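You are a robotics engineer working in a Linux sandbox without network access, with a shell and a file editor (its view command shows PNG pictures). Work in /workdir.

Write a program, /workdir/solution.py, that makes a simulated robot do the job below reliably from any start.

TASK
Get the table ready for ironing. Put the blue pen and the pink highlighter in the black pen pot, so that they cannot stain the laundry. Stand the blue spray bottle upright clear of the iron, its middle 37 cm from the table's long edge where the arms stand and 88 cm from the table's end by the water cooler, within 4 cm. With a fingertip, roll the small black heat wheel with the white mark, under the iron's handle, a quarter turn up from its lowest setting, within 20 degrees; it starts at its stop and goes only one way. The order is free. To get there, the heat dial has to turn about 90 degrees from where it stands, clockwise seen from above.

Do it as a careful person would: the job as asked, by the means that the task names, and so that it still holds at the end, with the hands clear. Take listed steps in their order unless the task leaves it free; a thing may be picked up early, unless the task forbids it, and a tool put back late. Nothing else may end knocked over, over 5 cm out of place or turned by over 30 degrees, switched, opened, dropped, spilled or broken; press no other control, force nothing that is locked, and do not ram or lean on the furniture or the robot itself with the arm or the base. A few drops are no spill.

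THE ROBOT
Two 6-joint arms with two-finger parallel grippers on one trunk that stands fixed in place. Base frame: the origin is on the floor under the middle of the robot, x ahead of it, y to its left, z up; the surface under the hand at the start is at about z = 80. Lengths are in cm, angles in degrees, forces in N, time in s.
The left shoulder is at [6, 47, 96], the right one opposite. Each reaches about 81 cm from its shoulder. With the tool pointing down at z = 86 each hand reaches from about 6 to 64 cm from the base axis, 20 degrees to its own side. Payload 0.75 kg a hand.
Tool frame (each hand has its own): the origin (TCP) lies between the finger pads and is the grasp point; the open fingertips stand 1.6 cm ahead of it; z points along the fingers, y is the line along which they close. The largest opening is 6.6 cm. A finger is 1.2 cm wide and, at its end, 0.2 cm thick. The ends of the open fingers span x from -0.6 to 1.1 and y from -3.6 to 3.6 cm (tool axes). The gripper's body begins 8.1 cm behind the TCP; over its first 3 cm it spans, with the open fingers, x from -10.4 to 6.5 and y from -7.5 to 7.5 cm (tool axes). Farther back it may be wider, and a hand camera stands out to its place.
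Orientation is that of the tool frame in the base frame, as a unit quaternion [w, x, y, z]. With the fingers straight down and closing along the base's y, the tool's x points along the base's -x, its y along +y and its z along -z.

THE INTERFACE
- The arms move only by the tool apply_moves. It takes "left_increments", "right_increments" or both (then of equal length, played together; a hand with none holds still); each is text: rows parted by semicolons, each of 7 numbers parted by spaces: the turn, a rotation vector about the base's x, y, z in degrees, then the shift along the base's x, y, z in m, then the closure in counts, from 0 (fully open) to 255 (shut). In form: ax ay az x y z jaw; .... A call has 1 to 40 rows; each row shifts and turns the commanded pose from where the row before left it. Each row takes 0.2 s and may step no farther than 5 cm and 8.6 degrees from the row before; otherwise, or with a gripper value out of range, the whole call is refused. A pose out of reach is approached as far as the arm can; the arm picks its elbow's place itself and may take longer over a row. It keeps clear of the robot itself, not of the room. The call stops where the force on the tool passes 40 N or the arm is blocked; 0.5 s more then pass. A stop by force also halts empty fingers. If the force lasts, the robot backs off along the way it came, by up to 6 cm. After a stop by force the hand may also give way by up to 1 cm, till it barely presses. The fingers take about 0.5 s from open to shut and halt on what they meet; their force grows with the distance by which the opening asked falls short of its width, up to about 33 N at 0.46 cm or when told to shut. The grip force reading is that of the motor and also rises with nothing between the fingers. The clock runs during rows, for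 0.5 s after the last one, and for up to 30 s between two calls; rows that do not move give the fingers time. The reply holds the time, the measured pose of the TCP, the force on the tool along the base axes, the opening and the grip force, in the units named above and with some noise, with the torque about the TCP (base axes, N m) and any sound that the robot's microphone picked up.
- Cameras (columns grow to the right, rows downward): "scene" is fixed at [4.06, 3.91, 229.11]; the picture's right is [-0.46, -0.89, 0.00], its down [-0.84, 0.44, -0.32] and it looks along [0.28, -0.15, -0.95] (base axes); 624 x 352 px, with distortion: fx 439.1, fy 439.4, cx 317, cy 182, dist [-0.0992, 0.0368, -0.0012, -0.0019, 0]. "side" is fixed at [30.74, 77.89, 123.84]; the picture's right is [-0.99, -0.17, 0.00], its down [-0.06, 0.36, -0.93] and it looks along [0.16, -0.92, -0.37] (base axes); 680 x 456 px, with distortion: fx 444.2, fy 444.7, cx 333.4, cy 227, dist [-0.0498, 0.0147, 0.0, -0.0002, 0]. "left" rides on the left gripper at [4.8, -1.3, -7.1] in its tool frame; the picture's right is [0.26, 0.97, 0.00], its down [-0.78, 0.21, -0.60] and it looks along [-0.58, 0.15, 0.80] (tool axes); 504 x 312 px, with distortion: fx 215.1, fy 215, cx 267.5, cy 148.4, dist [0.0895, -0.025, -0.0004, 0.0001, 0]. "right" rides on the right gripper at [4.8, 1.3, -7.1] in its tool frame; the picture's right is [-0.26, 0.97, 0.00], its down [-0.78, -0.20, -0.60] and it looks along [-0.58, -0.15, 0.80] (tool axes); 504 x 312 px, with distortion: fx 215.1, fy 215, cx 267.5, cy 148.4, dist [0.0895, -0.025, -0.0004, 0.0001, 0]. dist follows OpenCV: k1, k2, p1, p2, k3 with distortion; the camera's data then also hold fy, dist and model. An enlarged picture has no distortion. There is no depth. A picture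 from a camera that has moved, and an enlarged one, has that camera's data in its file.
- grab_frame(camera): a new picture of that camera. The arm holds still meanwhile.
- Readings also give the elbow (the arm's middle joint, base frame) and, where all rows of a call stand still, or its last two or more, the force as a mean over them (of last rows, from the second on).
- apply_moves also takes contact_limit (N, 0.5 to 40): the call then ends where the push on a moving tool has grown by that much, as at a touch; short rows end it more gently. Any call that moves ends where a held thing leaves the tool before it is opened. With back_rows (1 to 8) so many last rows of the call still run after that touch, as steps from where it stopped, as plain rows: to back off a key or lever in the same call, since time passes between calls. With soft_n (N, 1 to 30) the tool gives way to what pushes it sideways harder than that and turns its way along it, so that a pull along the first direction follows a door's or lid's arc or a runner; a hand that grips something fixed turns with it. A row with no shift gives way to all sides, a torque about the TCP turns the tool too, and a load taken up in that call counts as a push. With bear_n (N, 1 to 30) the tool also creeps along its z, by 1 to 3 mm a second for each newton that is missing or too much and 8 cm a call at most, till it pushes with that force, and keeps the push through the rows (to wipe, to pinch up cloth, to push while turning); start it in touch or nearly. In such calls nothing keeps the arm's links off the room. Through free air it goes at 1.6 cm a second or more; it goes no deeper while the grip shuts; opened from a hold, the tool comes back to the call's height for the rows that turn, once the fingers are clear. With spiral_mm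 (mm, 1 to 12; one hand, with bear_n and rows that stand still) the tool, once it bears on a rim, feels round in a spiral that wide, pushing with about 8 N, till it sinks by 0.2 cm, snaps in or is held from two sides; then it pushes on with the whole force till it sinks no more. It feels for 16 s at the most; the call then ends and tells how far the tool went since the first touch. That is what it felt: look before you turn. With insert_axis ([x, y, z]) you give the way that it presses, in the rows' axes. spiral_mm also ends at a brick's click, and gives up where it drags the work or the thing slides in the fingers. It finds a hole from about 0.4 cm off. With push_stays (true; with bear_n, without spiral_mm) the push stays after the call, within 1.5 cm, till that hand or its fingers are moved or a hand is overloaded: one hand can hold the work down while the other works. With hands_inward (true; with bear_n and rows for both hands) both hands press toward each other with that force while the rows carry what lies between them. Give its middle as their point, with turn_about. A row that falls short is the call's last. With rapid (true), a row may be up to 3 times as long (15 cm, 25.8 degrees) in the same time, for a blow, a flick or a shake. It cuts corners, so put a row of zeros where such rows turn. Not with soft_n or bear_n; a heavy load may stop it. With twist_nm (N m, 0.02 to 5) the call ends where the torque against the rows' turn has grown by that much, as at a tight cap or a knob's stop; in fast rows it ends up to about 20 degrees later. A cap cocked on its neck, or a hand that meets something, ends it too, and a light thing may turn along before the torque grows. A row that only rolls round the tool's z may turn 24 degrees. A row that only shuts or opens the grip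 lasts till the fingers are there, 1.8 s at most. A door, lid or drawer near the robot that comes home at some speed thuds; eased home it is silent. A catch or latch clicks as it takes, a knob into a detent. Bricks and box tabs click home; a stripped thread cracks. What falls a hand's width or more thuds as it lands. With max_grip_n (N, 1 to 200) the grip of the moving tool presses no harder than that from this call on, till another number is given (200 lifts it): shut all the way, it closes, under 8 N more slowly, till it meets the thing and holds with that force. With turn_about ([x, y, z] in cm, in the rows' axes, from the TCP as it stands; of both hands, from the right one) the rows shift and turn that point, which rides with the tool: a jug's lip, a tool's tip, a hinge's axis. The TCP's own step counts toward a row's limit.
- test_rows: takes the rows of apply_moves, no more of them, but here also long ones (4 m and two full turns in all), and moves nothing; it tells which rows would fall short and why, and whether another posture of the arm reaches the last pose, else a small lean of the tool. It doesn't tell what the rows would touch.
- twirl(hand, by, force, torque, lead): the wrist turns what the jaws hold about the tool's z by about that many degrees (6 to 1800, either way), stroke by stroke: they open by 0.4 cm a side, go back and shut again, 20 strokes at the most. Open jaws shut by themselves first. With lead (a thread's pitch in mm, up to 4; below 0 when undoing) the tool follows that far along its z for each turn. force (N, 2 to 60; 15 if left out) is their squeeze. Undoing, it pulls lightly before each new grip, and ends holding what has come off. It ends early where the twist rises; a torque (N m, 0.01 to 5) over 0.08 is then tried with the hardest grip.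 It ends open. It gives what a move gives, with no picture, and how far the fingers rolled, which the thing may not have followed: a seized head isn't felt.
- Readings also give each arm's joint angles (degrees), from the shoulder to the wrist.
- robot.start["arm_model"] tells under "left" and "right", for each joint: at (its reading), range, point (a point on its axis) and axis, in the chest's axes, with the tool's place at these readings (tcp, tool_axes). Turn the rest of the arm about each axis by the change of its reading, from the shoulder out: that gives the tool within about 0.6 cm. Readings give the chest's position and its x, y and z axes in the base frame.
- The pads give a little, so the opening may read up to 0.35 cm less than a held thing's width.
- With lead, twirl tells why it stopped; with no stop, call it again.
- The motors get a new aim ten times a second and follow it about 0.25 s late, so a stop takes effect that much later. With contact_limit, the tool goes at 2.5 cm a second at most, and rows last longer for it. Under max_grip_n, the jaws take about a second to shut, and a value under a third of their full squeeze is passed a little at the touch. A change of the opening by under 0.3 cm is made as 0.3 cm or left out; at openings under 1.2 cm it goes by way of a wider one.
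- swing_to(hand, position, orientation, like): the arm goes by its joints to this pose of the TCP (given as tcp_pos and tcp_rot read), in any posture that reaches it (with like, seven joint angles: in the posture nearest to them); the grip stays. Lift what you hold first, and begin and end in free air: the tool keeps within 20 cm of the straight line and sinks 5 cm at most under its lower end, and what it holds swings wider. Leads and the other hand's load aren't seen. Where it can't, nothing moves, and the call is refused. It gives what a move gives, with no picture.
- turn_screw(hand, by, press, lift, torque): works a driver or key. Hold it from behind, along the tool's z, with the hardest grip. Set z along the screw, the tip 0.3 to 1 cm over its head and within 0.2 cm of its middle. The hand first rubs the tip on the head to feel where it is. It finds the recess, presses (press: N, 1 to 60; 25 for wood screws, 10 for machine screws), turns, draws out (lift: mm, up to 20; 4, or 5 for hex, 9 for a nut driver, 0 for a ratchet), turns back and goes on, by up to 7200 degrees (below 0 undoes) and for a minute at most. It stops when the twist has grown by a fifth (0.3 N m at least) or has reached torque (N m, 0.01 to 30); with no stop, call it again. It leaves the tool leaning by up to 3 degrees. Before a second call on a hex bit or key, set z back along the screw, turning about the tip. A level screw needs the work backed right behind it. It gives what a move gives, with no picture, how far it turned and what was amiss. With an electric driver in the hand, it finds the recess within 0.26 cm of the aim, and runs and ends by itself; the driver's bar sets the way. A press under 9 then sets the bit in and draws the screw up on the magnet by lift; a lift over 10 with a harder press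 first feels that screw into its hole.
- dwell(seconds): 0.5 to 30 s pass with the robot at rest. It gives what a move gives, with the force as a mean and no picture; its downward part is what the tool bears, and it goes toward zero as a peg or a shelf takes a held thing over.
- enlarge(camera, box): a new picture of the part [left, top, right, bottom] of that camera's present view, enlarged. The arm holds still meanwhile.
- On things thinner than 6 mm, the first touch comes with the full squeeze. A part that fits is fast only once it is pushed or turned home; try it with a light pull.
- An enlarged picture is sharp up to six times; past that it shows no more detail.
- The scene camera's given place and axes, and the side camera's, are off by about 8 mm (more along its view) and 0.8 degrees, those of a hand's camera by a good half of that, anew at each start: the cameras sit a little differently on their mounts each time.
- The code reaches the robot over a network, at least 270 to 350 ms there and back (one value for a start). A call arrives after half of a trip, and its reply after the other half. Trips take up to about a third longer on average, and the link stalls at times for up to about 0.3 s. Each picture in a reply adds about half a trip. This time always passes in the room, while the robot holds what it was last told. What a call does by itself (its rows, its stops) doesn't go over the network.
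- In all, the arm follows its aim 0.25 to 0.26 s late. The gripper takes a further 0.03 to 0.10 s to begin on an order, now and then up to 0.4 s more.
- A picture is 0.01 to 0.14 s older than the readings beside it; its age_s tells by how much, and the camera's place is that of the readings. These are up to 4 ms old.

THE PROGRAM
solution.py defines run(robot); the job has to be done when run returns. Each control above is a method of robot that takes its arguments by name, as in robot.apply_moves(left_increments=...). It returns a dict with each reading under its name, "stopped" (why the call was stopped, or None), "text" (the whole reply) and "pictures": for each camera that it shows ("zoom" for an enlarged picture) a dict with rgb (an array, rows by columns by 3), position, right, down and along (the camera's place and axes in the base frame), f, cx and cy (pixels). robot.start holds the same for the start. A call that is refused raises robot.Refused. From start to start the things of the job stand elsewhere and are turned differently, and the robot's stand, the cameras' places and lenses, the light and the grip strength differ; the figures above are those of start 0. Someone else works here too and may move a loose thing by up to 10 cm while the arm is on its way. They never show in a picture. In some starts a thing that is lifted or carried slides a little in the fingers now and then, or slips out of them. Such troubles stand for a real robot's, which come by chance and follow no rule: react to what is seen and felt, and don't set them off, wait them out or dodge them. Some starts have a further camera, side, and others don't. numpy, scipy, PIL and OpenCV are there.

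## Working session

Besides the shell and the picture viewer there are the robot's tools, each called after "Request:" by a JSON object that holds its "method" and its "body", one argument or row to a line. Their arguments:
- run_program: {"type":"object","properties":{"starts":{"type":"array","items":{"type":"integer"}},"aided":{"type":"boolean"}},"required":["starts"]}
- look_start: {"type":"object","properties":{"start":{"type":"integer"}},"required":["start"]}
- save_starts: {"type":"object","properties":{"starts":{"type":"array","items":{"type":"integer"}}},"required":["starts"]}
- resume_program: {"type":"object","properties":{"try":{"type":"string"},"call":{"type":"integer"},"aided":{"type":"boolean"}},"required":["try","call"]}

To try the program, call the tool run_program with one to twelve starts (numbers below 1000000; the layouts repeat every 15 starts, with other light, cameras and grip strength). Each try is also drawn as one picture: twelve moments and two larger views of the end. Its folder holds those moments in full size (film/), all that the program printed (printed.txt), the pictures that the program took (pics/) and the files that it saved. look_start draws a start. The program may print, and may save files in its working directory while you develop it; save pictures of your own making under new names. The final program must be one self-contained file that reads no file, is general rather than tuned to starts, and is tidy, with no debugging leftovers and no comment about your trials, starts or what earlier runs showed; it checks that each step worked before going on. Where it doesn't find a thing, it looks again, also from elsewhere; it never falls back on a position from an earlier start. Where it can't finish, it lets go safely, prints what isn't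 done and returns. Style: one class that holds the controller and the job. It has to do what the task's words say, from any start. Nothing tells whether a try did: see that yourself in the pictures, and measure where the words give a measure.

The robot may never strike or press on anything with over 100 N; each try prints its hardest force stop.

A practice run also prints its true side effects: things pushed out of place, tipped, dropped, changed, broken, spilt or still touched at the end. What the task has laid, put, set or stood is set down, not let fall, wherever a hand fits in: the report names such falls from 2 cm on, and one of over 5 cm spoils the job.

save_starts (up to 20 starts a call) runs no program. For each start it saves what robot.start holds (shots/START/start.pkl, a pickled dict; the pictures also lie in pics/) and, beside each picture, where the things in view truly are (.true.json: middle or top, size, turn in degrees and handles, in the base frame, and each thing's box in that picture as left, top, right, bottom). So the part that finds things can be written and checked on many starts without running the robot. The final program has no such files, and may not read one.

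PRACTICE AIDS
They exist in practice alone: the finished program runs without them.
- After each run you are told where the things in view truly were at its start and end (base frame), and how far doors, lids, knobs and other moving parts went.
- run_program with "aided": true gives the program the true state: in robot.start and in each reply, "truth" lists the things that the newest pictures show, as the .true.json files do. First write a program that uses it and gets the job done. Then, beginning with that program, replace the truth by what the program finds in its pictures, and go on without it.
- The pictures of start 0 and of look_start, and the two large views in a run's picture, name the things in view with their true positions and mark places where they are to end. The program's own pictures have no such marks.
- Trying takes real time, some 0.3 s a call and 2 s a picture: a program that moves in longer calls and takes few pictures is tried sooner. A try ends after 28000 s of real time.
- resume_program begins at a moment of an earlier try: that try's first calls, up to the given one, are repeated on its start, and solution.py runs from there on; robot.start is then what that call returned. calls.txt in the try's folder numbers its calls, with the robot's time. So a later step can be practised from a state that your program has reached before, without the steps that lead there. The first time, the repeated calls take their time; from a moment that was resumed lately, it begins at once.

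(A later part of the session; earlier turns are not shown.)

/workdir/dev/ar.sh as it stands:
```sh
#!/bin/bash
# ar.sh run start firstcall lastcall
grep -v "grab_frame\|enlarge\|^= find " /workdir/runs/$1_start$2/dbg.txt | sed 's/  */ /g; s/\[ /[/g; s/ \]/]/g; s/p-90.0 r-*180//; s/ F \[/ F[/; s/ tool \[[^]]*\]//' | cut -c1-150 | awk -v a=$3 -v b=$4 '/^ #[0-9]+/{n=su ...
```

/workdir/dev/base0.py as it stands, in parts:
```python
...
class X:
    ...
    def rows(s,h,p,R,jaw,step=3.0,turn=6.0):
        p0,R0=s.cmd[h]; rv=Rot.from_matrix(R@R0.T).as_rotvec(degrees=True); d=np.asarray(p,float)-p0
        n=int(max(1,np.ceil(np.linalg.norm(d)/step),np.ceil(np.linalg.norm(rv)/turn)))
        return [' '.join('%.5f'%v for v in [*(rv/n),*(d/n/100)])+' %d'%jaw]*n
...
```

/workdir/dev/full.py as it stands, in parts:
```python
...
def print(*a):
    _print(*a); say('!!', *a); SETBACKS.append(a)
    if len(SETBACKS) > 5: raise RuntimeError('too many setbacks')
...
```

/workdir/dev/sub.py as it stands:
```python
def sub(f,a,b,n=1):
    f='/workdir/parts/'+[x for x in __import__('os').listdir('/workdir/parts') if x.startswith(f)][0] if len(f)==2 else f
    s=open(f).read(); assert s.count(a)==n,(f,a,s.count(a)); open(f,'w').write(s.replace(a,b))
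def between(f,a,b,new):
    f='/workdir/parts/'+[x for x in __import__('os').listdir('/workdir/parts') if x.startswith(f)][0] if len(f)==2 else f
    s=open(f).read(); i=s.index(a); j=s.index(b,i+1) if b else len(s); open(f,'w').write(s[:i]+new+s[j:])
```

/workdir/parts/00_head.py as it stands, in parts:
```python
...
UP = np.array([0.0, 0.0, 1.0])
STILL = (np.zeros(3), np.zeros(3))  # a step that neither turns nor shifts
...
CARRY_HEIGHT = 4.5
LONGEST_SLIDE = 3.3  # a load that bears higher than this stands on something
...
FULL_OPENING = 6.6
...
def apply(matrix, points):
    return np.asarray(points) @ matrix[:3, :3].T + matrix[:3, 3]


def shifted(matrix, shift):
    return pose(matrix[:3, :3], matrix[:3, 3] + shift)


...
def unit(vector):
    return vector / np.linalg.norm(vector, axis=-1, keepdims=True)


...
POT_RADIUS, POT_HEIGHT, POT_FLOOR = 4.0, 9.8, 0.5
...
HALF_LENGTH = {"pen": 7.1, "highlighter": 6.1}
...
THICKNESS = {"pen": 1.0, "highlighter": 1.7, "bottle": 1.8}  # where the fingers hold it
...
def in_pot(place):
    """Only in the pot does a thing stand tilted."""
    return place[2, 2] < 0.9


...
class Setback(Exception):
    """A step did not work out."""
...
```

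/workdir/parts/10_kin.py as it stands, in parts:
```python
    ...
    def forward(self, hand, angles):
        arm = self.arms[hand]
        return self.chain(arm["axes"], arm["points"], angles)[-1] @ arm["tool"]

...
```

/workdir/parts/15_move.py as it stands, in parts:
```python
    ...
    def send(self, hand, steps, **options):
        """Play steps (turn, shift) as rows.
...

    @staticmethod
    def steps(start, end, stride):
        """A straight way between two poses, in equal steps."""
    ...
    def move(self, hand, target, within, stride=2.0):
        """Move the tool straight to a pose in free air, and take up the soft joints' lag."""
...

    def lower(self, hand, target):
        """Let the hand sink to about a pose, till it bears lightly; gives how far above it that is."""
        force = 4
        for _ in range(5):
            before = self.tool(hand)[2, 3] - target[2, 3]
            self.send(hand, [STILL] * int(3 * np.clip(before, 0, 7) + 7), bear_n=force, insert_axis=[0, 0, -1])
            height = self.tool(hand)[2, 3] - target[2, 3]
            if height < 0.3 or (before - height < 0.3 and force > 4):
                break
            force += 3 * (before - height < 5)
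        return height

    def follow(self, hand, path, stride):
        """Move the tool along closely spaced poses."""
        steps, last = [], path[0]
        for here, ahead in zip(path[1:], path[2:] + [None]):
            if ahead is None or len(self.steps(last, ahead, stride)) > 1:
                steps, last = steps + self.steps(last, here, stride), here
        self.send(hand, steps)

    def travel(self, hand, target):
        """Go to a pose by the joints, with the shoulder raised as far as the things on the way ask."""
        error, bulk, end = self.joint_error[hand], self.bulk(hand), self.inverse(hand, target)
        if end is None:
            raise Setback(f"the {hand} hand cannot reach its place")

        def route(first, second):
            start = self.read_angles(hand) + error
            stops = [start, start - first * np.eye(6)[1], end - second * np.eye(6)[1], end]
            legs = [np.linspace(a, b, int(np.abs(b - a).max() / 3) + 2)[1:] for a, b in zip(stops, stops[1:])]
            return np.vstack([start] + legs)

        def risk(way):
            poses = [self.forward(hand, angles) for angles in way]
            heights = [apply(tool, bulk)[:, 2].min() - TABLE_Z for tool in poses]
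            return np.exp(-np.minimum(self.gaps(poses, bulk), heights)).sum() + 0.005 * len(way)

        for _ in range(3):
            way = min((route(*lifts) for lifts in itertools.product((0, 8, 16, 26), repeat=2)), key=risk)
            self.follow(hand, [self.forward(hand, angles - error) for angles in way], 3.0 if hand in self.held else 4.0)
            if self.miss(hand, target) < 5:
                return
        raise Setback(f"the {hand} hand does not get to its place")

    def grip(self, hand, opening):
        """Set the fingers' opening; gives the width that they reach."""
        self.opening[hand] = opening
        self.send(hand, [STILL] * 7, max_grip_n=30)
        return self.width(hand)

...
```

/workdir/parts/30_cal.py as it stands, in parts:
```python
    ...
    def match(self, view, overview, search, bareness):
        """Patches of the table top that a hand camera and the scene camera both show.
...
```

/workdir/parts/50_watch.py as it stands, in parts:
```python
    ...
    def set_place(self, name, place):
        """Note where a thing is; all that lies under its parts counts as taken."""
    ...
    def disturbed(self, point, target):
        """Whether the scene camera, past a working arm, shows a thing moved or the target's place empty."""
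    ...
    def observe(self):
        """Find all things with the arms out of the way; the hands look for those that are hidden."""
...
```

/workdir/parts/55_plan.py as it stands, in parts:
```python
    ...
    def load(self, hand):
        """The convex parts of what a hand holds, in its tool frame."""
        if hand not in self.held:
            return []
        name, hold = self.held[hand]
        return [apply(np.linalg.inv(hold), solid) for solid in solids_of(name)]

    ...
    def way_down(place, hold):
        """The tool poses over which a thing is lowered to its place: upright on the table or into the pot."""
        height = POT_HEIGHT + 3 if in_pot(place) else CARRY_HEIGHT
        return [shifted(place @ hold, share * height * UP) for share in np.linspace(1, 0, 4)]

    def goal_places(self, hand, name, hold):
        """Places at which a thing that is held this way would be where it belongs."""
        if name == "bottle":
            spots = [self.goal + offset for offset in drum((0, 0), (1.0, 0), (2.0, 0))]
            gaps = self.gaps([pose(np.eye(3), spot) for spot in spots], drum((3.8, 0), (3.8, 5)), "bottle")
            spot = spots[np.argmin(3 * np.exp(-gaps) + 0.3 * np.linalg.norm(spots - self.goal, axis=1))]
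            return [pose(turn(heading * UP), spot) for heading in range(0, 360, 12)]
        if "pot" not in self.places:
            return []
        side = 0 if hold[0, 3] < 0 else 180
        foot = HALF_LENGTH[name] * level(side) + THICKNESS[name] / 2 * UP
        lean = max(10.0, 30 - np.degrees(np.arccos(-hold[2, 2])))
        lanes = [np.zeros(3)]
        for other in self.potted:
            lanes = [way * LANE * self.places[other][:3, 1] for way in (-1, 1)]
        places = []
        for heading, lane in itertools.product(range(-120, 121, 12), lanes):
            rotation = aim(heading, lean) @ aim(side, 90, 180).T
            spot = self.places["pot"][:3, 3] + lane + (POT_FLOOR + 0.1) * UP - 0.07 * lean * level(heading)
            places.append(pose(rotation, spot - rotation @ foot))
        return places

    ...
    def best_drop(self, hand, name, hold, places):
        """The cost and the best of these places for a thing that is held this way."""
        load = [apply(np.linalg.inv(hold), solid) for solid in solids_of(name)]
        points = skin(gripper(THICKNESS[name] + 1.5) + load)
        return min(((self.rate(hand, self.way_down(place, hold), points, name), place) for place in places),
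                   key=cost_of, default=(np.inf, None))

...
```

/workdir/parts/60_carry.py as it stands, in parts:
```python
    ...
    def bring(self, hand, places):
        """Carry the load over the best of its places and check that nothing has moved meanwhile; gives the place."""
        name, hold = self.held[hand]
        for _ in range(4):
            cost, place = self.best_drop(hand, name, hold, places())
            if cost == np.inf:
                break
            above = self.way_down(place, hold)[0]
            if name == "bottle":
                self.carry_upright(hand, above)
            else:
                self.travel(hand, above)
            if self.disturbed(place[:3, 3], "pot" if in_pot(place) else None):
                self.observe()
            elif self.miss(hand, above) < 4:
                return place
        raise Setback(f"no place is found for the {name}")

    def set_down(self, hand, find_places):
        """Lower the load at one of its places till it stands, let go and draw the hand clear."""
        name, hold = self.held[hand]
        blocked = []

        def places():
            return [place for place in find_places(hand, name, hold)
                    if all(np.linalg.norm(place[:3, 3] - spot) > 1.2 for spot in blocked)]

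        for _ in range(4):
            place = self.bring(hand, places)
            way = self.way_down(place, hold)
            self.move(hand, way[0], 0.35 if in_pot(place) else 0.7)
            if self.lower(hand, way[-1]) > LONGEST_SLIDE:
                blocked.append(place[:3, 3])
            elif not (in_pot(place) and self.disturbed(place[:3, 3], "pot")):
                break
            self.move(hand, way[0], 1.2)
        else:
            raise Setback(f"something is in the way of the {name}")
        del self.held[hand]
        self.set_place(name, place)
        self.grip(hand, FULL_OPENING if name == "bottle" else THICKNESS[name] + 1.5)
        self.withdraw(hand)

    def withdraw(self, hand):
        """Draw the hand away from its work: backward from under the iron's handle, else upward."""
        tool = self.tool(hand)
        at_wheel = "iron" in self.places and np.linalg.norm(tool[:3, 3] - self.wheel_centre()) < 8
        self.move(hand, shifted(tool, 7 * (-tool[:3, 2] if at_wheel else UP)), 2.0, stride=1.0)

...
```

```bash
cd /workdir; dev/ar.sh 021 7 168 225 | cut -c1-140; python - <<'E'
import pickle
L=pickle.load(open('/workdir/runs/021_start7/log.pkl','rb'))['log']
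for n in (177,178,183,184): print(n,L[n]['args'].get('bear_n'),L[n].get('text','')[:900]); print()
E
```

```text
 #168 t378 l rows3 <33.86 14.43 89.67 h-5 p69.3 r-179> F[1 0 -9] w 1.03 33 q [58 13 109 -27 48 -111] 
 ~ in hand pen [37.9 14.4 88.6] off [-0.39 0.43 0.09] yaw -5.0 tilt 10.0 exp 0
> set_down left <bound method IroningJob.goal_places of <<run_path>.IroningJ 
> travel left <43.75 -1.56 104.98 h-24 p30.9 r0> 
 #169 t386 l rows33 <44.04 -1.94 106.46 h-22 p33.6 r0> F[-2 4 2] w 1.03 33 q [64 26 70 -52 48 66] 
 ~ in hand pen [43.6 -1.4 101.7] off [-0.57 0.57 -0.15] yaw 159.0 tilt 76.0 exp 77
= disturbed [44.52 -1.9 87.51] pot -> False 1.3s
= bring left <function IroningJob.set_down.<locals>.places at 0x7f5957b03 -> <44.52 -1.90 87.51 h156 p-10.0 r-0> 1.9s
 #172 t390 l rows1 <43.96 -1.74 103.28 h-23 p32.3 r1> F[7 -15 2] w 1.03 33 q [64 26 76 -59 42 73] 
 ~ in hand pen [43.7 -1.1 98.6] off [-0.53 0.65 -0.09] yaw 154.0 tilt 77.0 exp 79
 #173 t391 l rows1 <43.77 -1.81 104.25 h-24 p31.0 r0> F[8 -20 0] w 1.03 33 q [64 25 78 -60 41 74] 
 ~ in hand pen [43.5 -1.3 99.5] off [-0.59 0.62 -0.15] yaw 157.0 tilt 78.0 exp 80
 #174 t392 l rows1 <43.58 -1.63 105.03 h-25 p30.7 r-0> F[6 -17 -2] w 1.03 33 q [64 24 78 -59 41 74] 
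 ~ in hand pen [43.4 -1.1 100.3] off [-0.51 0.71 -0.14] yaw 160.0 tilt 78.0 exp 80
> lower left <43.75 -1.56 92.18 h-24 p30.9 r0> 
 #175 t399 l rows28 <43.69 -0.92 101.50 h-24 p28.5 r-2> F[-1 -1 9] w 0.87 33 q [64 24 85 -72 37 89] 
 ~ in hand pen [43.4 -0.4 96.8] off [-0.74 0.84 -0.13] yaw 166.0 tilt 82.0 exp 82
 #176 t405 l rows28 <43.78 -0.91 101.46 h-24 p27.7 r-2> F[0 -1 10] w 0.87 33 q [64 24 85 -74 36 91] 
 ~ in hand pen [43.5 -0.4 96.8] off [-0.79 0.87 -0.1] yaw 167.0 tilt 82.0 exp 83
 #177 t407 l rows2 <43.40 -1.69 103.02 h-25 p32.6 r0> F[-6 15 -3] w 0.87 33 q [64 25 79 -59 40 73] 
 ~ in hand pen [42.8 -0.9 98.4] off [-0.81 0.87 -0.02] yaw 156.0 tilt 80.0 exp 78
 * moved highlighter [45.6 -3.5 86.3 21. 68. 0.] -> [45.3 -3.1 86.3 29. 68. 0.]
 #178 t408 l rows2 <43.89 -1.60 104.55 h-23 p31.6 r0> F[-4 13 -4] w 0.87 33 q [64 25 77 -59 42 73] 
 ~ in hand pen [43.4 -0.8 99.9] off [-0.78 0.89 -0.06] yaw 156.0 tilt 81.0 exp 79
> travel left <43.57 -1.66 104.98 h-96 p30.9 r0> 
 #179 t413 l rows18 <43.35 -1.66 106.29 h-97 p30.0 r-1> F[-2 0 4] w 0.87 33 q [40 31 64 53 61 -72] 
 ~ in hand pen [43.2 -1.1 102.] off [-0.04 0.98 0.3] yaw 89.0 tilt 82.0 exp 81
= disturbed [43.48 -2.5 87.51] pot -> False 1.3s
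= bring left <function IroningJob.set_down.<locals>.places at 0x7f5957b03 -> <43.48 -2.50 87.51 h84 p-10.0 r-0> 1.7s
 #182 t417 l rows1 <43.73 -1.66 104.87 h-96 p30.7 r-1> F[3 -1 5] w 0.87 33 q [40 32 65 53 60 -73] 
 ~ in hand pen [43.6 -1. 100.5] off [-0.05 1.02 0.22] yaw 87.0 tilt 82.0 exp 80
> lower left <43.57 -1.66 92.18 h-96 p30.9 r0> 
 #183 t423 l rows28 <43.90 -1.73 101.00 h-96 p30.2 r-0> F[6 -4 9] w 0.87 33 q [40 33 70 57 56 -80] 
 ~ in hand pen [43.8 -1. 96.7] off [-0.03 1.14 0.28] yaw 87.0 tilt 81.0 exp 81
 #184 t430 l rows28 <44.05 -1.60 96.78 h-95 p31.2 r-0> F[1 1 6] w 0.87 33 q [40 36 74 60 53 -86] 
 ~ in hand pen [44.1 0.8 93.5] off [0.1 2.73 1.31] yaw 86.0 tilt 67.0 exp 80
 * moved pot [44.1 -3.4 84.9 -84. 0. 0.] -> [44.4 -0.3 86.2 -83. 32. 0.]
 * moved highlighter [45.3 -3.1 86.3 29. 68. 0.] -> [44.3 2.2 86.4 61. 105. 0.]
 #185 t435 l rows20 <44.18 -1.89 95.28 h-94 p29.7 r0> F[-1 1 12] w 0.87 33 q [40 37 75 64 51 -91] 
 ~ in hand pen [44.3 0.9 92.4] off [0.13 3.25 1.7] yaw 86.0 tilt 64.0 exp 81
 * moved pot [44.4 -0.3 86.2 -83. 32. 0.] -> [44.5 0.1 86.2 -83. 36. 0.]
 * moved highlighter [44.3 2.2 86.4 61. 105. 0.] -> [44.4 2.8 86.1 55. 121. 0.]
 #186 t439 l rows16 <44.35 -2.02 93.43 h-94 p29.4 r1> F[7 -5 16] w 0.87 33 q [40 39 76 67 50 -95] 
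 ~ in hand pen [44.5 1.2 91.3] off [0.11 3.7 2.45] yaw 86.0 tilt 58.0 exp 81
 * moved pot [44.5 0.1 86.2 -83. 36. 0.] -> [44.5 -0.8 86.1 -84. 27. 0.]
 * moved highlighter [44.4 2.8 86.1 55. 121. 0.] -> [44.4 1.9 86.4 49. 114. 0.]
 #187 t442 l rows10 <44.38 -2.16 93.37 h-93 p28.8 r2> F[2 -2 20] w 0.87 33 q [40 39 76 68 50 -96] 
 ~ in hand pen [44.6 1. 91.3] off [0.14 3.69 2.51] yaw 86.0 tilt 59.0 exp 82
= disturbed [43.48 -2.5 87.51] pot -> False 1.4s
 #190 t447 l rows7 <44.31 -2.28 93.29 h-94 p28.7 r2> F[1 -2 18] w 2.51 1 q [40 39 76 68 49 -97] 
 * moved pen [44.6 1. 91.3 86. 59. 0.] -> [46.2 10.6 80.5 70. 179. 0.]
 * moved pot [44.5 -0.9 86.1 -84. 26. 0.] -> [44.9 -0.9 86.1 -83. 25. 0.]
 * moved highlighter [44.5 1.8 86.4 48. 113. 0.] -> [45. 1.7 86.5 42. 110. 0.]
 #191 t449 l rows8 <43.73 -1.61 94.44 h-97 p32.5 r-3> F[-1 -2 -8] w 2.47 0 q [40 38 74 60 53 -86] 
 * moved pot [44.9 -0.9 86.1 -83. 25. 0.] -> [44. -3.5 84.9 -87. 0. 0.]
 * moved highlighter [45. 1.7 86.5 42. 110. 0.] -> [42.6 -4.8 86.2 -57. 83. 0.]
 #192 t452 l rows6 <44.60 -2.30 100.38 h-94 p29.2 r2> F[8 -6 -5] w 2.47 0 q [40 34 70 59 54 -83] 
 * moved highlighter [42.6 -4.8 86.2 -57. 83. 0.] -> [44.1 -3.6 85.9 -28. 72. 0.]
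> observe 
> travel left <28.10 62.49 112.00 h35 p90.0 r0> 
 #193 t459 l rows33 <28.66 62.65 114.71 h88 p87.8 r56> F[11 6 6] w 2.47 0 q [-32 -14 89 -6 106 2] 
= find_in_pot highlighter [pic:scene, pic:scene, pic:scene, pic:scene, pic:scene ..7] -> [5.74, <45.61 -3.97 85.60 h156 p-32.7 r-0>] 0.1s
> put_away pen 
= plan pen -> [left, <4.53 -0.00 1.64 h180 p80.0 r180>, False] 1.6s
> take left pen <4.53 -0.00 1.64 h180 p80.0 r180> 
> travel left <48.72 15.18 90.64 h-111 p80.0 r180> 
 #201 t474 l rows21 <48.03 15.15 91.02 h-115 p81.2 r175> F[0 -1 5] w 6.61 0 q [35 37 64 4 79 106] 
> confirm left pen 
= disturbed [47.1 10.95 80.] None -> False 1.5s
= handfit pen 0.37 [-0.7 0.16]
 #205 t479 l rows4 <48.59 15.10 84.74 h-112 p80.3 r179> F[3 -3 6] w 6.61 0 q [35 41 69 6 70 104] 
> confirm left pen 
= disturbed [46.95 11.01 80.] None -> False 1.6s
= handfit pen 0.36 [-0.63 -0.03]
> lower left <48.60 15.23 81.64 h-111 p80.0 r180> 
 #209 t487 l rows16 <48.70 15.18 81.63 h-109 p80.1 r-179> F[2 -1 10] w 4.07 2 q [35 44 71 6 64 103] 
 #210 t488 l rows1 <48.67 15.19 81.63 h-109 p80.1 r-179> F[1 -1 4] w 3.99 0 q [35 44 71 6 64 103] 
 #211 t491 l rows7 <48.61 15.23 81.61 h-110 p80.2 r-180> F[-4 3 3] w 0.8 33 q [35 44 71 6 65 103] 
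 #212 t493 l rows9 <48.12 15.41 87.22 h-126 p80.2 r165> F[1 0 -9] w 0.8 32 q [35 40 66 6 76 104] 
 ~ in hand pen [45.6 10.8 86.1] off [-0.85 -0.4 0.02] yaw 69.0 tilt 176.0 exp 0
 #213 t495 l rows3 <48.68 15.13 89.64 h-112 p80.2 r179> F[0 0 -8] w 0.8 33 q [35 38 65 5 76 105] 
 ~ in hand pen [46.3 10.5 88.6] off [-0.78 -0.39 0.08] yaw 69.0 tilt 179.0 exp 0
> set_down left <bound method IroningJob.goal_places of <<run_path>.IroningJ 
> travel left <46.87 -2.12 104.70 h-24 p30.0 r-0> 
 #214 t501 l rows25 <47.40 -2.33 107.53 h-28 p30.7 r-2> F[-1 1 4] w 0.8 33 q [59 27 67 -48 39 59] 
 ~ in hand pen [46.4 -1.5 102.] off [-0.42 0.69 -0.9] yaw -22.0 tilt 111.0 exp 69
= disturbed [46.82 -2.1 87.09] pot -> False 1.4s
= bring left <function IroningJob.set_down.<locals>.places at 0x7f5942126 -> <46.82 -2.10 87.09 h156 p-20.2 r180> 1.7s
 #217 t505 l rows2 <46.97 -2.13 104.54 h-24 p30.7 r-0> F[2 0 4] w 0.8 32 q [60 28 71 -56 40 68] 
 ~ in hand pen [46. -1.2 99.] off [-0.43 0.7 -0.91] yaw -23.0 tilt 111.0 exp 69
> lower left <46.87 -2.12 91.90 h-24 p30.0 r-0> 
 #218 t512 l rows28 <46.96 -1.86 99.22 h-23 p30.8 r0> F[0 -3 6] w 0.8 33 q [61 31 77 -66 36 81] 
 ~ in hand pen [45.9 -0.9 93.7] off [-0.52 0.72 -0.89] yaw -22.0 tilt 112.0 exp 69
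 * moved pot [44. -3.5 84.9 -87. 0. 0.] -> [44. -3.2 84.9 -88. 0. 0.]
 * moved highlighter [44.1 -3.6 85.9 -28. 72. 0.] -> [44.2 -3.3 85.9 -28. 72. 0.]
 #219 t518 l rows28 <47.12 -1.73 92.53 h-22 p29.9 r0> F[0 -3 9] w 0.8 34 q [61 36 82 -82 33 100] 
 ~ in hand pen [46. -0.6 87.] off [-0.65 0.9 -0.89] yaw -23.0 tilt 112.0 exp 70
 * moved pot [44. -3.2 84.9 -88. 0. 0.] -> [44.3 -2.9 84.9 -86. 0. 0.]
 * moved highlighter [44.2 -3.3 85.9 -28. 72. 0.] -> [44.5 -3. 85.9 -25. 71. 0.]
 #220 t521 l rows8 <47.10 -1.75 92.51 h-22 p29.9 r1> F[0 0 8] w 0.8 33 q [61 36 82 -82 33 100] 
 ~ in hand pen [46. -0.6 87.] off [-0.65 0.92 -0.87] yaw -23.0 tilt 113.0 exp 70
 #221 t523 l rows8 <47.16 -1.82 92.47 h-23 p29.5 r0> F[0 0 11] w 0.8 33 q [61 37 82 -84 33 101] 
 ~ in hand pen [46. -0.7 87.] off [-0.73 0.9 -0.83] yaw -23.0 tilt 113.0 exp 70
= disturbed [46.82 -2.1 87.09] pot -> False 1.3s
 #224 t529 l rows7 <47.16 -1.81 92.40 h-23 p29.5 r0> F[-1 2 -1] w 2.51 0 q [61 37 82 -83 33 101] 
 * moved pen [46. -0.7 87. -23. 113. 0.] -> [46. -1.8 86.6 -37. 120. 0.]
 * moved highlighter [44.5 -2.9 85.9 -25. 71. 0.] -> [44.5 -3.1 85.9 -28. 73. 0.]
 #225 t532 l rows8 <46.73 -1.85 95.05 h-22 p33.2 r2> F[1 -1 -9] w 2.51 0 q [61 34 79 -68 35 84] 
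177 None time: 406.6
left_tcp_pos: [42.74, -2.25, 103.5]
left_tcp_rot: [0.487, 0.188, 0.847, -0.102]
left_wrist_force: [-5.8, 14.8, -3.2]
left_ft_torque: [-0.22, -0.07, -0.34]
left_gripper_width: 0.87
left_grasp_force: 32.9
left_joint angles: [63.5, 24.8, 0.0, 79.0, -58.7, 39.7, 73.3]
left_elbow: [14.02, 30.89, 120.72]
right_tcp_pos: [27.33, -62.85, 114.48]
right_tcp_rot: [-0.013, 0.314, 0.949, -0.031]
right_wrist_force: [1.9, -0.9, -0.1]
right_ft_torque: [-0.04, -0.02, 0.01]
right_gripper_width: 3.15
right_grasp_force: 0.0
right_joint angles: [-33.7, -15.4, 0.0, 90.1, -4.0, 105.7, 1.9]
right_elbow: [4.09, -45.81, 126.49]
left joints allow a turn about the tool's z of: [240.0, -100.0]
chest position: [-0.03, -0.0, 95.99]
chest axes: [[1.0, 0.0, 0.0], [0.0, 1.0, 0.0], [0.0, 0.0, 1.0]]

178 None time: 407.9
left_tcp_pos: [43.24, -2.14, 105.08]
left_tcp_rot: [0.497, 0.176, 0.844, -0.096]
left_wrist_force: [-4.5, 13.0, -4.5]
left_ft_torque: [-0.31, 0.09, -0.33]
left_gripper_width: 0.87
left_grasp_force: 32.9
left_joint angles: [63.5, 24.8, 0.0, 76.6, -58.6, 42.0, 72.7]
left_elbow: [14.02, 30.89, 120.72]
right_tcp_pos: [27.33, -62.85, 114.48]
right_tcp_rot: [-0.013, 0.314, 0.949, -0.031]
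right_wrist_force: [2.0, -0.9, 0.8]
right_ft_torque: [-0.02, 0.02, -0.03]
right_gripper_width: 3.15
right_grasp_force: 0.1
right_joint angles: [-33.7, -15.4, 0.0, 90.1, -4.0, 105.7, 1.9]
right_elbow: [4.09, -45.81, 126.49]
left joints allow a turn about the tool's z of: [240.0, -100.0]
chest position: [-0.03, -0.0, 95.99]
chest axes: [[1.0, 0.0, 0.0], [0.0, 1.0, 0.0], [0.0, 0.0, 1.0]]

183 4 time: 423.2
left_tcp_pos: [42.44, -1.94, 99.59]
left_tcp_rot: [0.298, 0.652, 0.597, -0.36]
left_wrist_force: [6.5, -4.1, 9.3]
left_mean force: [3.92, -2.37, 7.39]
left_ft_torque: [0.25, 0.19, -0.38]
left_gripper_width: 0.87
left_grasp_force: 33.3
left_joint angles: [40.1, 33.3, 0.0, 70.2, 57.4, 56.0, -80.2]
left_elbow: [22.42, 33.2, 117.83]
right_tcp_pos: [27.32, -62.84, 114.53]
right_tcp_rot: [-0.012, 0.315, 0.949, -0.031]
right_wrist_force: [1.1, 0.3, 0.4]
right_mean force: [1.06, -0.66, 0.29]
right_ft_torque: [-0.01, 0.0, 0.0]
right_gripper_width: 3.15
right_grasp_force: 0.0
right_joint angles: [-33.7, -15.5, 0.0, 90.1, -4.0, 105.8, 1.9]
right_elbow: [4.09, -45.71, 126.5]
left joints allow a turn about the tool's z of: [90.0, -250.0]
chest position: [-0.04, -0.0, 95.99]
chest axes: [[1.0, 0.0, 0.0001], [0.0, 1.0, 0.0], [-0.0001, 0.0, 1.0]]

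184 7 time: 429.7
left_tcp_pos: [42.44, -1.8, 95.45]
left_tcp_rot: [0.294, 0.655, 0.599, -0.355]
left_wrist_force: [1.2, 1.1, 6.3]
left_mean force: [3.04, -1.45, 7.7]
left_ft_torque: [0.3, 0.2, -0.35]
left_gripper_width: 0.87
left_grasp_force: 33.3
left_joint angles: [40.1, 35.7, 0.0, 73.6, 60.0, 53.1, -85.9]
left_elbow: [23.11, 32.61, 116.89]
right_tcp_pos: [27.31, -62.83, 114.54]
right_tcp_rot: [-0.012, 0.315, 0.949, -0.031]
right_wrist_force: [0.7, -1.3, 0.3]
right_mean force: [0.99, -0.57, 0.25]
right_ft_torque: [0.0, -0.03, -0.06]
right_gripper_width: 3.15
right_grasp_force: 0.1
right_joint angles: [-33.7, -15.5, 0.0, 90.1, -4.0, 105.8, 1.9]
right_elbow: [4.09, -45.71, 126.5]
left joints allow a turn about the tool's z of: [90.0, -260.0]
chest position: [-0.03, -0.0, 95.99]
chest axes: [[1.0, 0.0, 0.0], [0.0, 1.0, 0.0], [0.0, 0.0, 1.0]]
```

```bash
cd /workdir; cat > dev/an3.py <<'E'
# descent per bear_n call
import re,sys,glob,pickle,numpy as np
for p in sys.argv[1:]:
  for d in sorted(glob.glob('/workdir/runs/%s_start*'%p),key=lambda d:int(d.split('start')[-1])):
    L=pickle.load(open(d+'/log.pkl','rb'))['log']; last=None; out=[]; cur=None; ph=''
    for l in open(d+'/dbg.txt'):
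        if l.startswith('> take') or l.startswith('> put_away'): what=l.split()[-1][:3] if 'put_away' in l else what; ph='t'
        if l.startswith('> set_down'): ph='s'
        m=re.match(r'> lower (\w)\w+ <(\S+) (\S+) (\S+)',l)
        if m: tgt=np.array(m.groups()[1:],float); cur=['%s%s:%s'%(ph,what,m[1]),'%.1f'%(last[2]-tgt[2])]; out.append(cur)
        m=re.match(r'\s*#(\d+) t\d+ \w rows(\d+) <(\S+) (\S+) (\S+)',l)
        if m:
            last=np.array(m.groups()[2:],float); b=L[int(m[1])]['args'].get('bear_n')
            if b and cur: cur.append('(%d,%s)%.1f/%.1f'%(b,m[2],last[2]-tgt[2],np.hypot(*(last-tgt)[:2])))
    print(d[-7:],' | '.join(' '.join(c) for c in out))
E
python dev/an3.py 020 021
```

```text
_start0 sbot:l 5.0 (4,21)0.2/0.5 | thig:r 2.7 (4,15)-0.1/0.2 | shig:r 4.5 (4,20)0.0/0.2 | thig:l 2.9 (4,15)0.1/0.2 | shig:l 12.5 (4,28)7.7/0.3 (7,28)0.9/0.1 (7,9)0.9/0.1 | tpen:l 2.9 (4,15)0.3/0.1 (7,7)0.3/0.0 | spen:l 12.8 (4,28)4.6/0.1 (4,20)-0.6/0.4
_start1 sbot:r 4.6 (4,20)0.0/0.5 | sbot:l 5.0 (4,22)-0.1/0.4 | thig:r 2.9 (4,15)0.5/0.1 (7,8)0.0/0.1 | shig:r 12.9 (4,28)7.7/0.7 (4,28)0.2/0.7 | tpen:l 2.9 (4,15)0.2/0.3 | spen:l 12.7 (4,28)7.6/0.4 (4,28)1.3/0.2 (4,10)1.3/0.2 (7,10)1.3/0.2
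_start2 sbot:l 4.9 (4,21)-0.2/0.2 | thig:r 2.9 (4,15)0.1/0.0 | shig:r 12.8 (4,28)5.0/0.2 (4,21)0.1/0.2 | tpen:l 2.7 (4,15)-0.1/0.1 | tpen:l 3.1 (4,16)-0.1/0.0 | spen:l 12.6 (4,28)6.6/0.5 (4,26)0.2/0.3
_start3 sbot:l 5.0 (4,22)0.1/0.6 | thig:r 2.8 (4,15)0.2/0.1 | shig:r 4.3 (4,19)-0.1/0.4 | thig:l 3.0 (4,16)0.1/0.7 | shig:l 12.9 (4,28)4.8/0.3 (4,21)0.7/0.6 (7,8)0.6/0.6 | tpen:l 2.8 (4,15)0.0/0.4 | tpen:l 2.9 (4,15)0.0/0.3 | spen:l 12.9 (4,28)4.7/0.4 (4,21)0.0/0.6
_start4 sbot:l 4.5 (4,20)-0.2/0.2 | thig:r 2.9 (4,15)0.2/0.1 | shig:r 13.0 (4,28)7.4/0.5 (4,28)3.0/0.6 (7,15)0.3/0.4 | tpen:l 2.8 (4,15)0.5/0.2 (7,8)0.1/0.2 | spen:l 12.9 (4,28)5.3/0.3 (4,22)0.1/0.5
_start5 sbot:r 4.6 (4,20)1.4/0.4 (7,11)0.0/0.2 | sbot:l 4.3 (4,20)-0.1/0.5 | thig:r 2.8 (4,15)-0.1/0.1 | shig:r 12.8 (4,28)4.8/0.2 (4,21)0.0/0.2 | tpen:l 3.1 (4,16)1.0/0.8 (7,10)0.1/0.8 | spen:l 12.6 (4,28)4.6/0.3 (4,20)0.3/0.2
_start6 sbot:l 4.8 (4,21)0.7/0.6 (7,9)-0.1/0.5 | thig:r 2.8 (4,15)0.2/0.5 | shig:r 12.6 (4,28)7.3/0.3 (4,28)0.4/0.5 (4,8)0.1/0.4 | tpen:l 3.1 (4,16)0.0/0.2 | spen:l 13.0 (4,28)6.7/0.2 (4,27)-0.5/0.1
_start7 sbot:r 4.4 (4,20)0.2/0.3 | sbot:l 4.2 (4,19)0.6/0.1 (7,8)0.2/0.2 | thig:r 2.7 (4,15)0.3/0.6 | shig:r 12.6 (4,28)7.5/0.7 (4,28)2.2/0.8 (4,13)-0.2/0.8 | tpen:l 2.8 (4,15)0.1/0.4 | spen:l 12.8 (4,28)9.3/0.6 (7,28)9.3/0.7 | spen:l 12.7 (4,28)8.8/0.3 (7,28)4.6/0.5 (10,20)3.1/0.7 (13,16)1.2/0.9 (16,10)1.2/1.0 | tpen:l 3.1 (4,16)-0.0/0.1 | spen:l 12.6 (4,28)7.3/0.3 (4,28)0.6/0.5 (4,8)0.6/0.4 (7,8)0.6/0.4
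_start8 tpen:l 2.9 (4,15)0.9/0.8 (7,9)0.1/0.8 | spen:l 12.7 (4,28)6.7/0.2 (4,27)-0.3/0.1 | sbot:l 4.2 (4,19)-0.1/0.2 | thig:r 3.2 (4,16)0.3/0.3 (7,8)0.1/0.3 | shig:r 12.6 (4,28)9.1/0.2 (7,28)0.5/0.5 (7,8)-0.1/0.4
_start9 sbot:l 4.9 (4,21)-0.0/0.4 | thig:r 2.8 (4,15)0.1/0.1 | shig:r 12.7 (4,28)7.9/0.4 (7,28)0.3/0.5 | tpen:l 3.0 (4,15)0.0/0.1 | spen:l 12.5 (4,28)6.8/0.3 (4,27)-0.4/0.2
start10 sbot:l 4.5 (4,20)1.3/0.2 (7,11)0.1/0.2 | thig:r 2.9 (4,15)0.0/0.0 | shig:r 12.8 (4,28)7.7/0.1 (4,28)-0.1/0.1 | tpen:l 2.7 (4,15)0.0/0.1 | spen:l 12.7 (4,28)7.9/0.1 (7,28)-0.0/0.4
start11 sbot:l 4.8 (4,21)1.9/0.2 (7,12)1.8/0.1 | thig:r 3.1 (4,16)-0.2/0.1 | shig:r 12.8 (4,28)7.5/0.5 (4,28)0.5/0.5 (4,8)-0.6/0.4 | tpen:l 3.0 (4,15)-0.1/0.1 | spen:l 12.8 (4,28)6.2/0.1 (4,25)-0.8/0.3
start12 sbot:l 4.4 (4,20)1.4/0.4 (7,11)0.0/0.3 | thig:r 2.7 (4,15)0.2/0.1 | shig:r 4.2 (4,19)0.9/0.4 (7,9)0.1/0.6 | thig:l 3.1 (4,16)-0.0/0.5 | shig:l 12.7 (4,28)8.1/0.2 (7,28)0.2/0.1 | tpen:l 2.8 (4,15)0.1/0.1 | spen:l 12.8 (4,28)6.3/0.4 (4,25)-0.4/0.3
start13 sbot:l 4.9 (4,21)-0.1/0.4 | thig:r 3.2 (4,16)0.1/0.2 | shig:r 12.9 (4,28)8.0/0.5 (7,28)0.1/0.6 | tpen:l 3.0 (4,15)-0.1/0.2 | spen:l 12.9 (4,28)4.8/0.3 (4,21)-0.3/0.5
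start14 sbot:l 4.7 (4,21)-0.0/0.1 | thig:r 3.1 (4,16)0.1/0.3 | shig:r 12.8 (4,28)6.9/0.5 (4,27)0.6/0.6 (4,8)0.0/0.3 | tpen:l 2.8 (4,15)0.1/0.1 | spen:l 12.6 (4,28)7.1/0.4 (4,28)0.8/0.4 (4,9)0.8/0.5 (7,9)0.7/0.5
```

```bash
cd /workdir; sed -i 's/cut -c1-150/cut -c1-170/' dev/ar.sh; dev/ar.sh 021 6 62 82; echo; dev/ar.sh 021 13 96 104; python - <<'E'
import pickle
L=pickle.load(open('/workdir/runs/021_start6/log.pkl','rb'))['log']
for n in (71,72): print(n,L[n]['args'],L[n].get('text','')[:1200]); print()
print(L[0]['arm_model']['left'])
E
```

```text
 #62 t145 l rows23 <65.43 26.88 103.76 h-0 p12.9 r5> F[19 -9 -5] w 1.8 32 q [26 24 91 72 -29 -65] 
 ~ in hand bottle [66.5 26.8 94.] off [0.62 -0.71 0.22] yaw -4.0 tilt 6.0 exp 4
= disturbed [64.86 27.97 80.] None -> False 1.4s
= bring left <function IroningJob.set_down.<locals>.places at 0x7f8d2d4d0 -> <64.86 27.97 80.00 h-0 > 2.2s
 #65 t149 l rows2 <64.80 28.15 101.70 h1 p15.4 r1> F[18 -11 -7] w 1.8 32 q [26 24 94 72 -30 -60] 
 ~ in hand bottle [65.5 27.5 91.9] off [0.69 -0.69 0.21] yaw -2.0 tilt 2.0 exp 0
> lower left <64.87 27.97 96.90 h0 p15.5 r1> 
 #66 t154 l rows21 <64.38 28.22 97.64 h0 p13.8 r-0> F[3 -2 4] w 1.8 32 q [26 27 98 56 -34 -42] 
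 ~ in hand bottle [65.3 27.4 87.8] off [0.63 -0.63 0.15] yaw -2.0 tilt 3.0 exp 2
 #67 t157 l rows9 <64.43 28.20 96.83 h0 p12.9 r-0> F[-1 0 10] w 1.8 32 q [26 28 99 53 -36 -38] 
 ~ in hand bottle [65.3 27.4 87.] off [0.42 -0.61 0.17] yaw -2.0 tilt 3.0 exp 3
 #68 t159 l rows7 <64.39 28.37 95.96 h1 p13.8 r-0> F[1 0 6] w 6.6 0 q [26 29 99 54 -36 -39] 
 * moved bottle [65.3 27.4 87. -2. 3. 0.] -> [65.6 27.3 86.9 -2. 0. 0.]
 #69 t162 l rows8 <64.49 28.49 100.18 h2 p15.6 r1> F[0 -1 -9] w 6.6 0 q [26 24 96 68 -31 -56] 
 #70 t163 l rows3 <64.55 28.22 102.94 h0 p14.0 r-0> F[0 0 -9] w 6.6 0 q [26 22 95 70 -29 -57] 
> observe 
> travel left <28.13 62.50 112.00 h35 p90.0 r0> 
 #71 t165 l rows19 <63.66 33.72 114.72 h-12 p11.4 r-9> F[10 -4 -4] w 6.6 0 q [13 8 93 80 -3 -69] 
 #72 t167 l rows18 <63.62 33.87 115.00 h-13 p11.3 r-9> F[13 -4 -4] w 6.6 0 q [13 8 93 82 -2 -71] 
 #73 t168 l rows18 <63.58 34.05 115.14 h-13 p11.3 r-9> F[15 -4 -5] w 6.6 0 q [12 8 93 83 -1 -71] 
!! Setback: the left hand does not get to its place
> put_away highlighter 
= plan highlighter -> [right, <4.62 -0.00 1.62 h180 p70.0 r180>, False] 0.1s
> take right highlighter <4.62 -0.00 1.62 h180 p70.0 r180> 
> travel right <37.16 -10.33 90.62 h13 p70.0 r180> 
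 #74 t178 r rows40 <39.20 -13.34 92.06 h7 p71.6 r-175> F[0 0 5] w 6.6 0 q [49 18 95 -12 55 -120] 
 #75 t179 r rows2 <36.99 -10.56 90.74 h12 p71.5 r179> F[-2 -4 4] w 6.6 0 q [53 20 95 -12 53 -126] 
> confirm right highlighter 
= disturbed [41.65 -9.25 80.] None -> False 1.8s
= handfit highlighter 0.59 [0.44 0.1]
 #79 t184 r rows4 <37.05 -10.12 84.72 h16 p69.7 r-179> F[3 3 6] w 6.6 0 q [54 25 100 -16 41 -122] 
> confirm right highlighter 
= disturbed [41.67 -9.35 80.] None -> False 1.7s
= handfit highlighter 0.49 [0.53 0.08]

 #96 t199 l rows7 <65.31 26.76 96.45 h-1 p13.6 r-0> F[-1 0 3] w 6.6 0 q [26 30 96 55 -32 -38] 
 #97 t202 l rows8 <65.36 26.79 100.56 h-0 p16.1 r1> F[-1 -1 -8] w 6.6 0 q [26 26 92 71 -26 -56] 
 #98 t203 l rows3 <65.41 26.83 103.51 h-1 p13.8 r-0> F[3 -2 -6] w 6.6 0 q [26 24 91 72 -26 -58] 
> observe 
> travel left <28.11 62.50 112.00 h35 p90.0 r0> 
 #99 t206 l rows20 <64.58 32.38 115.56 h-13 p9.8 r-8> F[15 -4 -5] w 6.6 0 q [14 10 90 73 -2 -59] 
 #100 t207 l rows18 <64.50 32.44 115.56 h-13 p9.9 r-8> F[17 -4 -6] w 6.6 0 q [14 10 91 74 -2 -60] 
 #101 t212 l rows18 <27.86 63.15 113.56 h34 p88.9 r-0> F[5 2 -2] w 6.6 0 q [-38 -15 92 3 104 1] 
> put_away highlighter 
= plan highlighter -> [right, <-4.62 0.00 1.62 h0 p70.0 r180>, False] 0.1s
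> take right highlighter <-4.62 0.00 1.62 h0 p70.0 r180> 
> travel right <42.84 -16.80 90.62 h27 p70.0 r180> 
71 {'left_increments': '-1.14846 -2.40669 -0.00000 -0.00351 0.00168 0.02815 0;-1.14846 -2.40669 0.00000 -0.00469 0.00224 0.02794 0;-2.41106 -2.10277 -3.03954 -0.00167 0.01211 0.03672 0;-1.87394 2.56338 -6.80177 0.00155 0.02685 0.01629 0;-0.52628 5.28178 -5.08959 -0.01051 0.03272 0.00646 0;0.26726 6.10990 -2.44301 -0.01684 0.03086 -0.00142 0;0.44669 5.58673 -0.70537 -0.01765 0.02584 -0.00409 0;0.54540 6.34663 0.36194 -0.02215 0.02784 -0.00581 0;0.37975 4.59854 0.86781 -0.01737 0.01940 -0.00438 0;0.36403 4.85099 1.38500 -0.01951 0.01979 -0.00444 0;0.32988 5.06608 1.90996 -0.02169 0.01989 -0.00421 0;0.28072 5.24349 2.43737 -0.02386 0.01964 -0.00370 0;0.21995 5.38390 2.96203 -0.02598 0.01899 -0.00291 0;0.15075 5.48889 3.47897 -0.02799 0.01791 -0.00188 0;0.07590 5.56086 3.98357 -0.02983 0.01638 -0.00064 0;-0.00236 5.60285 4.47168 -0.03142 0.01440 0.00077 0;-0.08246 5.61834 4.93967 -0.03268 0.01197 0.00232 0;-0.16358 5.61107 5.38453 -0.03354 0.00914 0.00394 0;-0.11113 2.79652 2.85146 -0.01694 0.00340 0.00259 0'} time: 165.4
left_tcp_pos: [63.94, 34.55, 114.93]
left_tcp_rot: [0.625, -0.004, 0.772, -0.117]
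left_wrist_force: [9.5, -3.9, -4.0]
left_ft_torque: [0.09, -0.11, 0.39]
left_gripper_width: 6.6
left_grasp_force: 0.0
left_joint angles: [13.0, 8.4, 0.0, 93.2, 80.3, -2.7, -69.0]
left_elbow: [16.01, 44.7, 124.8]
left hand out of reach, approached as far as the arm can: row 5 (row 5: the arm can't take that pose from this posture; short by 2.0 cm and 4.0 degrees)
right_tcp_pos: [28.5, -62.82, 112.68]
right_tcp_rot: [-0.02, 0.303, 0.953, 0.005]
right_wrist_force: [1.1, -1.2, 0.1]
right_ft_torque: [-0.04, -0.02, 0.04]
right_gripper_width: 6.6
right_grasp_force: 0.0
right_joint angles: [-35.0, -13.2, 0.0, 91.5, -0.2, 104.1, 0.2]
right_elbow: [5.1, -46.41, 126.59]
left joints allow a turn about the tool's z of: [120.0, -280.0]
chest position: [0.0, 0.01, 96.01]
chest axes: [[1.0, 0.0, 0.0], [0.0, 1.0, 0.0], [0.0, 0.0, 1.0]]

72 {'left_increments': '-0.96581 1.69112 -7.03533 -0.01391 0.02607 0.01794 0;0.46080 4.82826 -4.07069 -0.01994 0.02535 0.00166 0;0.83413 5.47064 -1.67844 -0.01981 0.02260 -0.00489 0;1.07855 6.84605 -0.22432 -0.02419 0.02595 -0.00862 0;0.79706 5.20987 0.75244 -0.01876 0.01904 -0.00700 0;0.81897 5.63640 1.52053 -0.02102 0.02018 -0.00737 0;0.81882 5.98202 2.31297 -0.02341 0.02097 -0.00721 0;0.80483 6.24733 3.11582 -0.02588 0.02131 -0.00654 0;0.78508 6.43585 3.91558 -0.02836 0.02108 -0.00538 0;0.38790 3.26589 2.25334 -0.01509 0.01026 -0.00212 0;0.38408 3.28720 2.44642 -0.01567 0.00996 -0.00168 0;0.38138 3.30105 2.63575 -0.01622 0.00957 -0.00120 0;0.38007 3.30809 2.82071 -0.01674 0.00909 -0.00069 0;0.38033 3.30901 3.00076 -0.01721 0.00853 -0.00015 0;0.38231 3.30455 3.17537 -0.01763 0.00788 0.00042 0;0.38606 3.29544 3.34412 -0.01799 0.00714 0.00100 0;0.39158 3.28243 3.50663 -0.01828 0.00633 0.00159 0;0.39878 3.26626 3.66258 -0.01849 0.00544 0.00219 0'} time: 166.8
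left_tcp_pos: [63.9, 34.7, 115.21]
left_tcp_rot: [0.625, -0.003, 0.771, -0.121]
left_wrist_force: [13.4, -4.0, -3.6]
left_ft_torque: [0.15, -0.09, 0.37]
left_gripper_width: 6.6
left_grasp_force: 0.2
left_joint angles: [12.6, 8.2, 0.0, 93.1, 82.4, -1.8, -70.9]
left_elbow: [15.9, 44.8, 124.9]
left hand out of reach, approached as far as the arm can: row 1 (row 1: the arm can't take that pose from this posture; short by 3.1 cm and 7.0 degrees)
right_tcp_pos: [28.5, -62.82, 112.68]
right_tcp_rot: [-0.02, 0.303, 0.953, 0.005]
right_wrist_force: [0.9, -0.2, 0.5]
right_ft_torque: [-0.03, 0.01, 0.02]
right_gripper_width: 6.6
right_grasp_force: 0.0
right_joint angles: [-35.0, -13.2, 0.0, 91.5, -0.2, 104.1, 0.2]
right_elbow: [5.1, -46.41, 126.59]
left joints allow a turn about the tool's z of: [150.0, -330.0]
chest position: [0.0, 0.01, 96.01]
chest axes: [[1.0, 0.0, 0.0], [0.0, 1.0, 0.0], [0.0, 0.0, 1.0]]

{'at': [59.69, 9.35, 0.0, 71.97, 0.11, 99.34, 59.58], 'range': [[-175.0, 175.0], [-104.0, 70.0], [0.0, 0.0], [2.0, 178.0], [-175.0, 175.0], [-105.0, 126.0], [-175.0, 175.0]], 'point': [[6.0, 47.0, -4.81], [6.0, 47.0, 0.0], [6.0, 47.0, 0.0], [11.42, 37.72, 28.63], [21.4, 20.65, 31.65], [26.39, 12.12, 33.16], [26.31, 12.21, 22.69]], 'axis': [[0.0, 0.0, -1.0], [0.8633, 0.5047, 0.0], [0.0, 0.0, 0.0], [0.8633, 0.5047, 0.0], [-0.4989, 0.8534, -0.151], [0.8635, 0.5044, -0.0019], [0.0073, -0.0089, 0.9999]], 'slides': [False, False, False, False, False, False, False], 'tcp': [26.25, 12.3, 13.19], 'tool_axes': [[-1.0, 0.0015, 0.0066], [0.0015, 1.0, 0.0089], [-0.0065, 0.0089, -0.9999]]}
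```

```bash
cd /workdir; cp -r parts parts_021; python - <<'E'
exec(open('/workdir/dev/sub.py').read())
between('15','    def lower(','    def follow(','''    def lower(self, hand, target, firmest=7):
        """Let the hand sink toward a pose, till it bears lightly; gives how far above the pose that is."""
        rest = (target - self.tool(hand))[:3, 3]
        for call, force in enumerate([4] + [firmest] * 5):
            height, axis = -rest[2], unit(np.r_[rest[:2], -4.0])
            self.send(hand, [STILL] * int(3 * np.clip(height, 0.7, 4.5) + 7), bear_n=force, insert_axis=axis.tolist())
            rest = (target - self.tool(hand))[:3, 3]
            if -rest[2] < 0.3 or (call and height + rest[2] < 0.3):
                break
        return -rest[2]

    def swing(self, hand, angles):
        """Let the arm go by its joints to these readings."""
        tool = self.forward(hand, angles)
        orientation = Rotation.from_matrix(tool[:3, :3]).as_quat(scalar_first=True)
        self.readings = self.robot.swing_to(hand=hand, position=tool[:3, 3].tolist(), orientation=orientation.tolist(),
                                            like=np.insert(angles, 2, 0.0).tolist())

''')
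sub('15','''        for _ in range(3):
            way = min((route(*lifts) for lifts in itertools.product((0, 8, 16, 26), repeat=2)), key=risk)
            self.follow(hand, [self.forward(hand, angles - error) for angles in way], 3.0 if hand in self.held else 4.0)
''','''        for _ in range(4):
            way = min((route(*lifts) for lifts in itertools.product((0, 8, 16, 26), repeat=2)), key=risk) - error
            if abs(way[0, 4]) < 8:  # rows cannot steer a straight wrist
                self.swing(hand, next((angles for angles in way if abs(angles[4]) > 20), way[-1]))
            else:
                self.follow(hand, [self.forward(hand, angles) for angles in way], 3.0 if hand in self.held else 4.0)
''')
between('55','    @staticmethod\n    def way_down(','    def goal_places(','''    def way_down(self, name, place, hold):
        """The tool poses over which a thing is lowered to its place; a pen enters the pot near the middle."""
        if not in_pot(place):
            return [shifted(place @ hold, height * UP) for height in (CARRY_HEIGHT, 0)]
        foot = apply(place, [-np.sign(place[2, 0]) * HALF_LENGTH[name], 0, THICKNESS[name] / 2])
        inward = (self.places["pot"][:3, 3] - foot) * [0.6, 0.6, 0]
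        return [shifted(place @ hold, shift) for shift in (inward + (POT_HEIGHT + 3) * UP, inward + (POT_HEIGHT - 1.5) * UP, 0)]

''')
sub('55','self.way_down(place, hold), points','self.way_down(name, place, hold), points')
sub('60','above = self.way_down(place, hold)[0]','above = self.way_down(name, place, hold)[0]')
between('60','    def set_down(','    def withdraw(','''    def sink(self, hand, place):
        """Lower the load from above its place; tells whether it got there, and else lifts it again."""
        name, hold = self.held[hand]
        above, *between_, end = self.way_down(name, place, hold)
        self.move(hand, above, 0.35 if in_pot(place) else 0.7)
        if in_pot(place):
            stands = (self.lower(hand, between_[0], firmest=4) < 0.3 and self.lower(hand, end, firmest=4) < LONGEST_SLIDE
                      and not self.disturbed(place[:3, 3], "pot"))
        else:
            stands = self.lower(hand, end) < LONGEST_SLIDE
        if not stands:
            self.move(hand, above, 1.2)
        return stands

    def set_down(self, hand, find_places):
        """Lower the load at one of its places till it stands, let go and draw the hand clear."""
        name, hold = self.held[hand]
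        blocked = []

        def places():
            return [place for place in find_places(hand, name, hold)
                    if all(np.linalg.norm(place[:3, 3] - spot) > 1.2 for spot in blocked)]

        while not self.sink(hand, place := self.bring(hand, places)):
            blocked.append(place[:3, 3])
            if len(blocked) == 3:
                raise Setback(f"something is in the way of the {name}")
            self.observe()
        del self.held[hand]
        self.set_place(name, place)
        self.grip(hand, FULL_OPENING if name == "bottle" else THICKNESS[name] + 1.5)
        self.withdraw(hand)

''')
E
grep -n "way_down" parts/*.py dev/*.py
```

```text
parts/55_plan.py:64:    def way_down(self, name, place, hold):
parts/55_plan.py:105:        return min(((self.rate(hand, self.way_down(name, place, hold), points, name), place) for place in places),
parts/60_carry.py:66:            above = self.way_down(name, place, hold)[0]
parts/60_carry.py:80:        above, *between_, end = self.way_down(name, place, hold)
dev/p1.py:23:        g2=J.gaps(J.way_down(P,hold),skin(gripper(THICKNESS[n]+1.5)+[apply(np.linalg.inv(hold),x) for x in solids_of(n)]),n).min()
```

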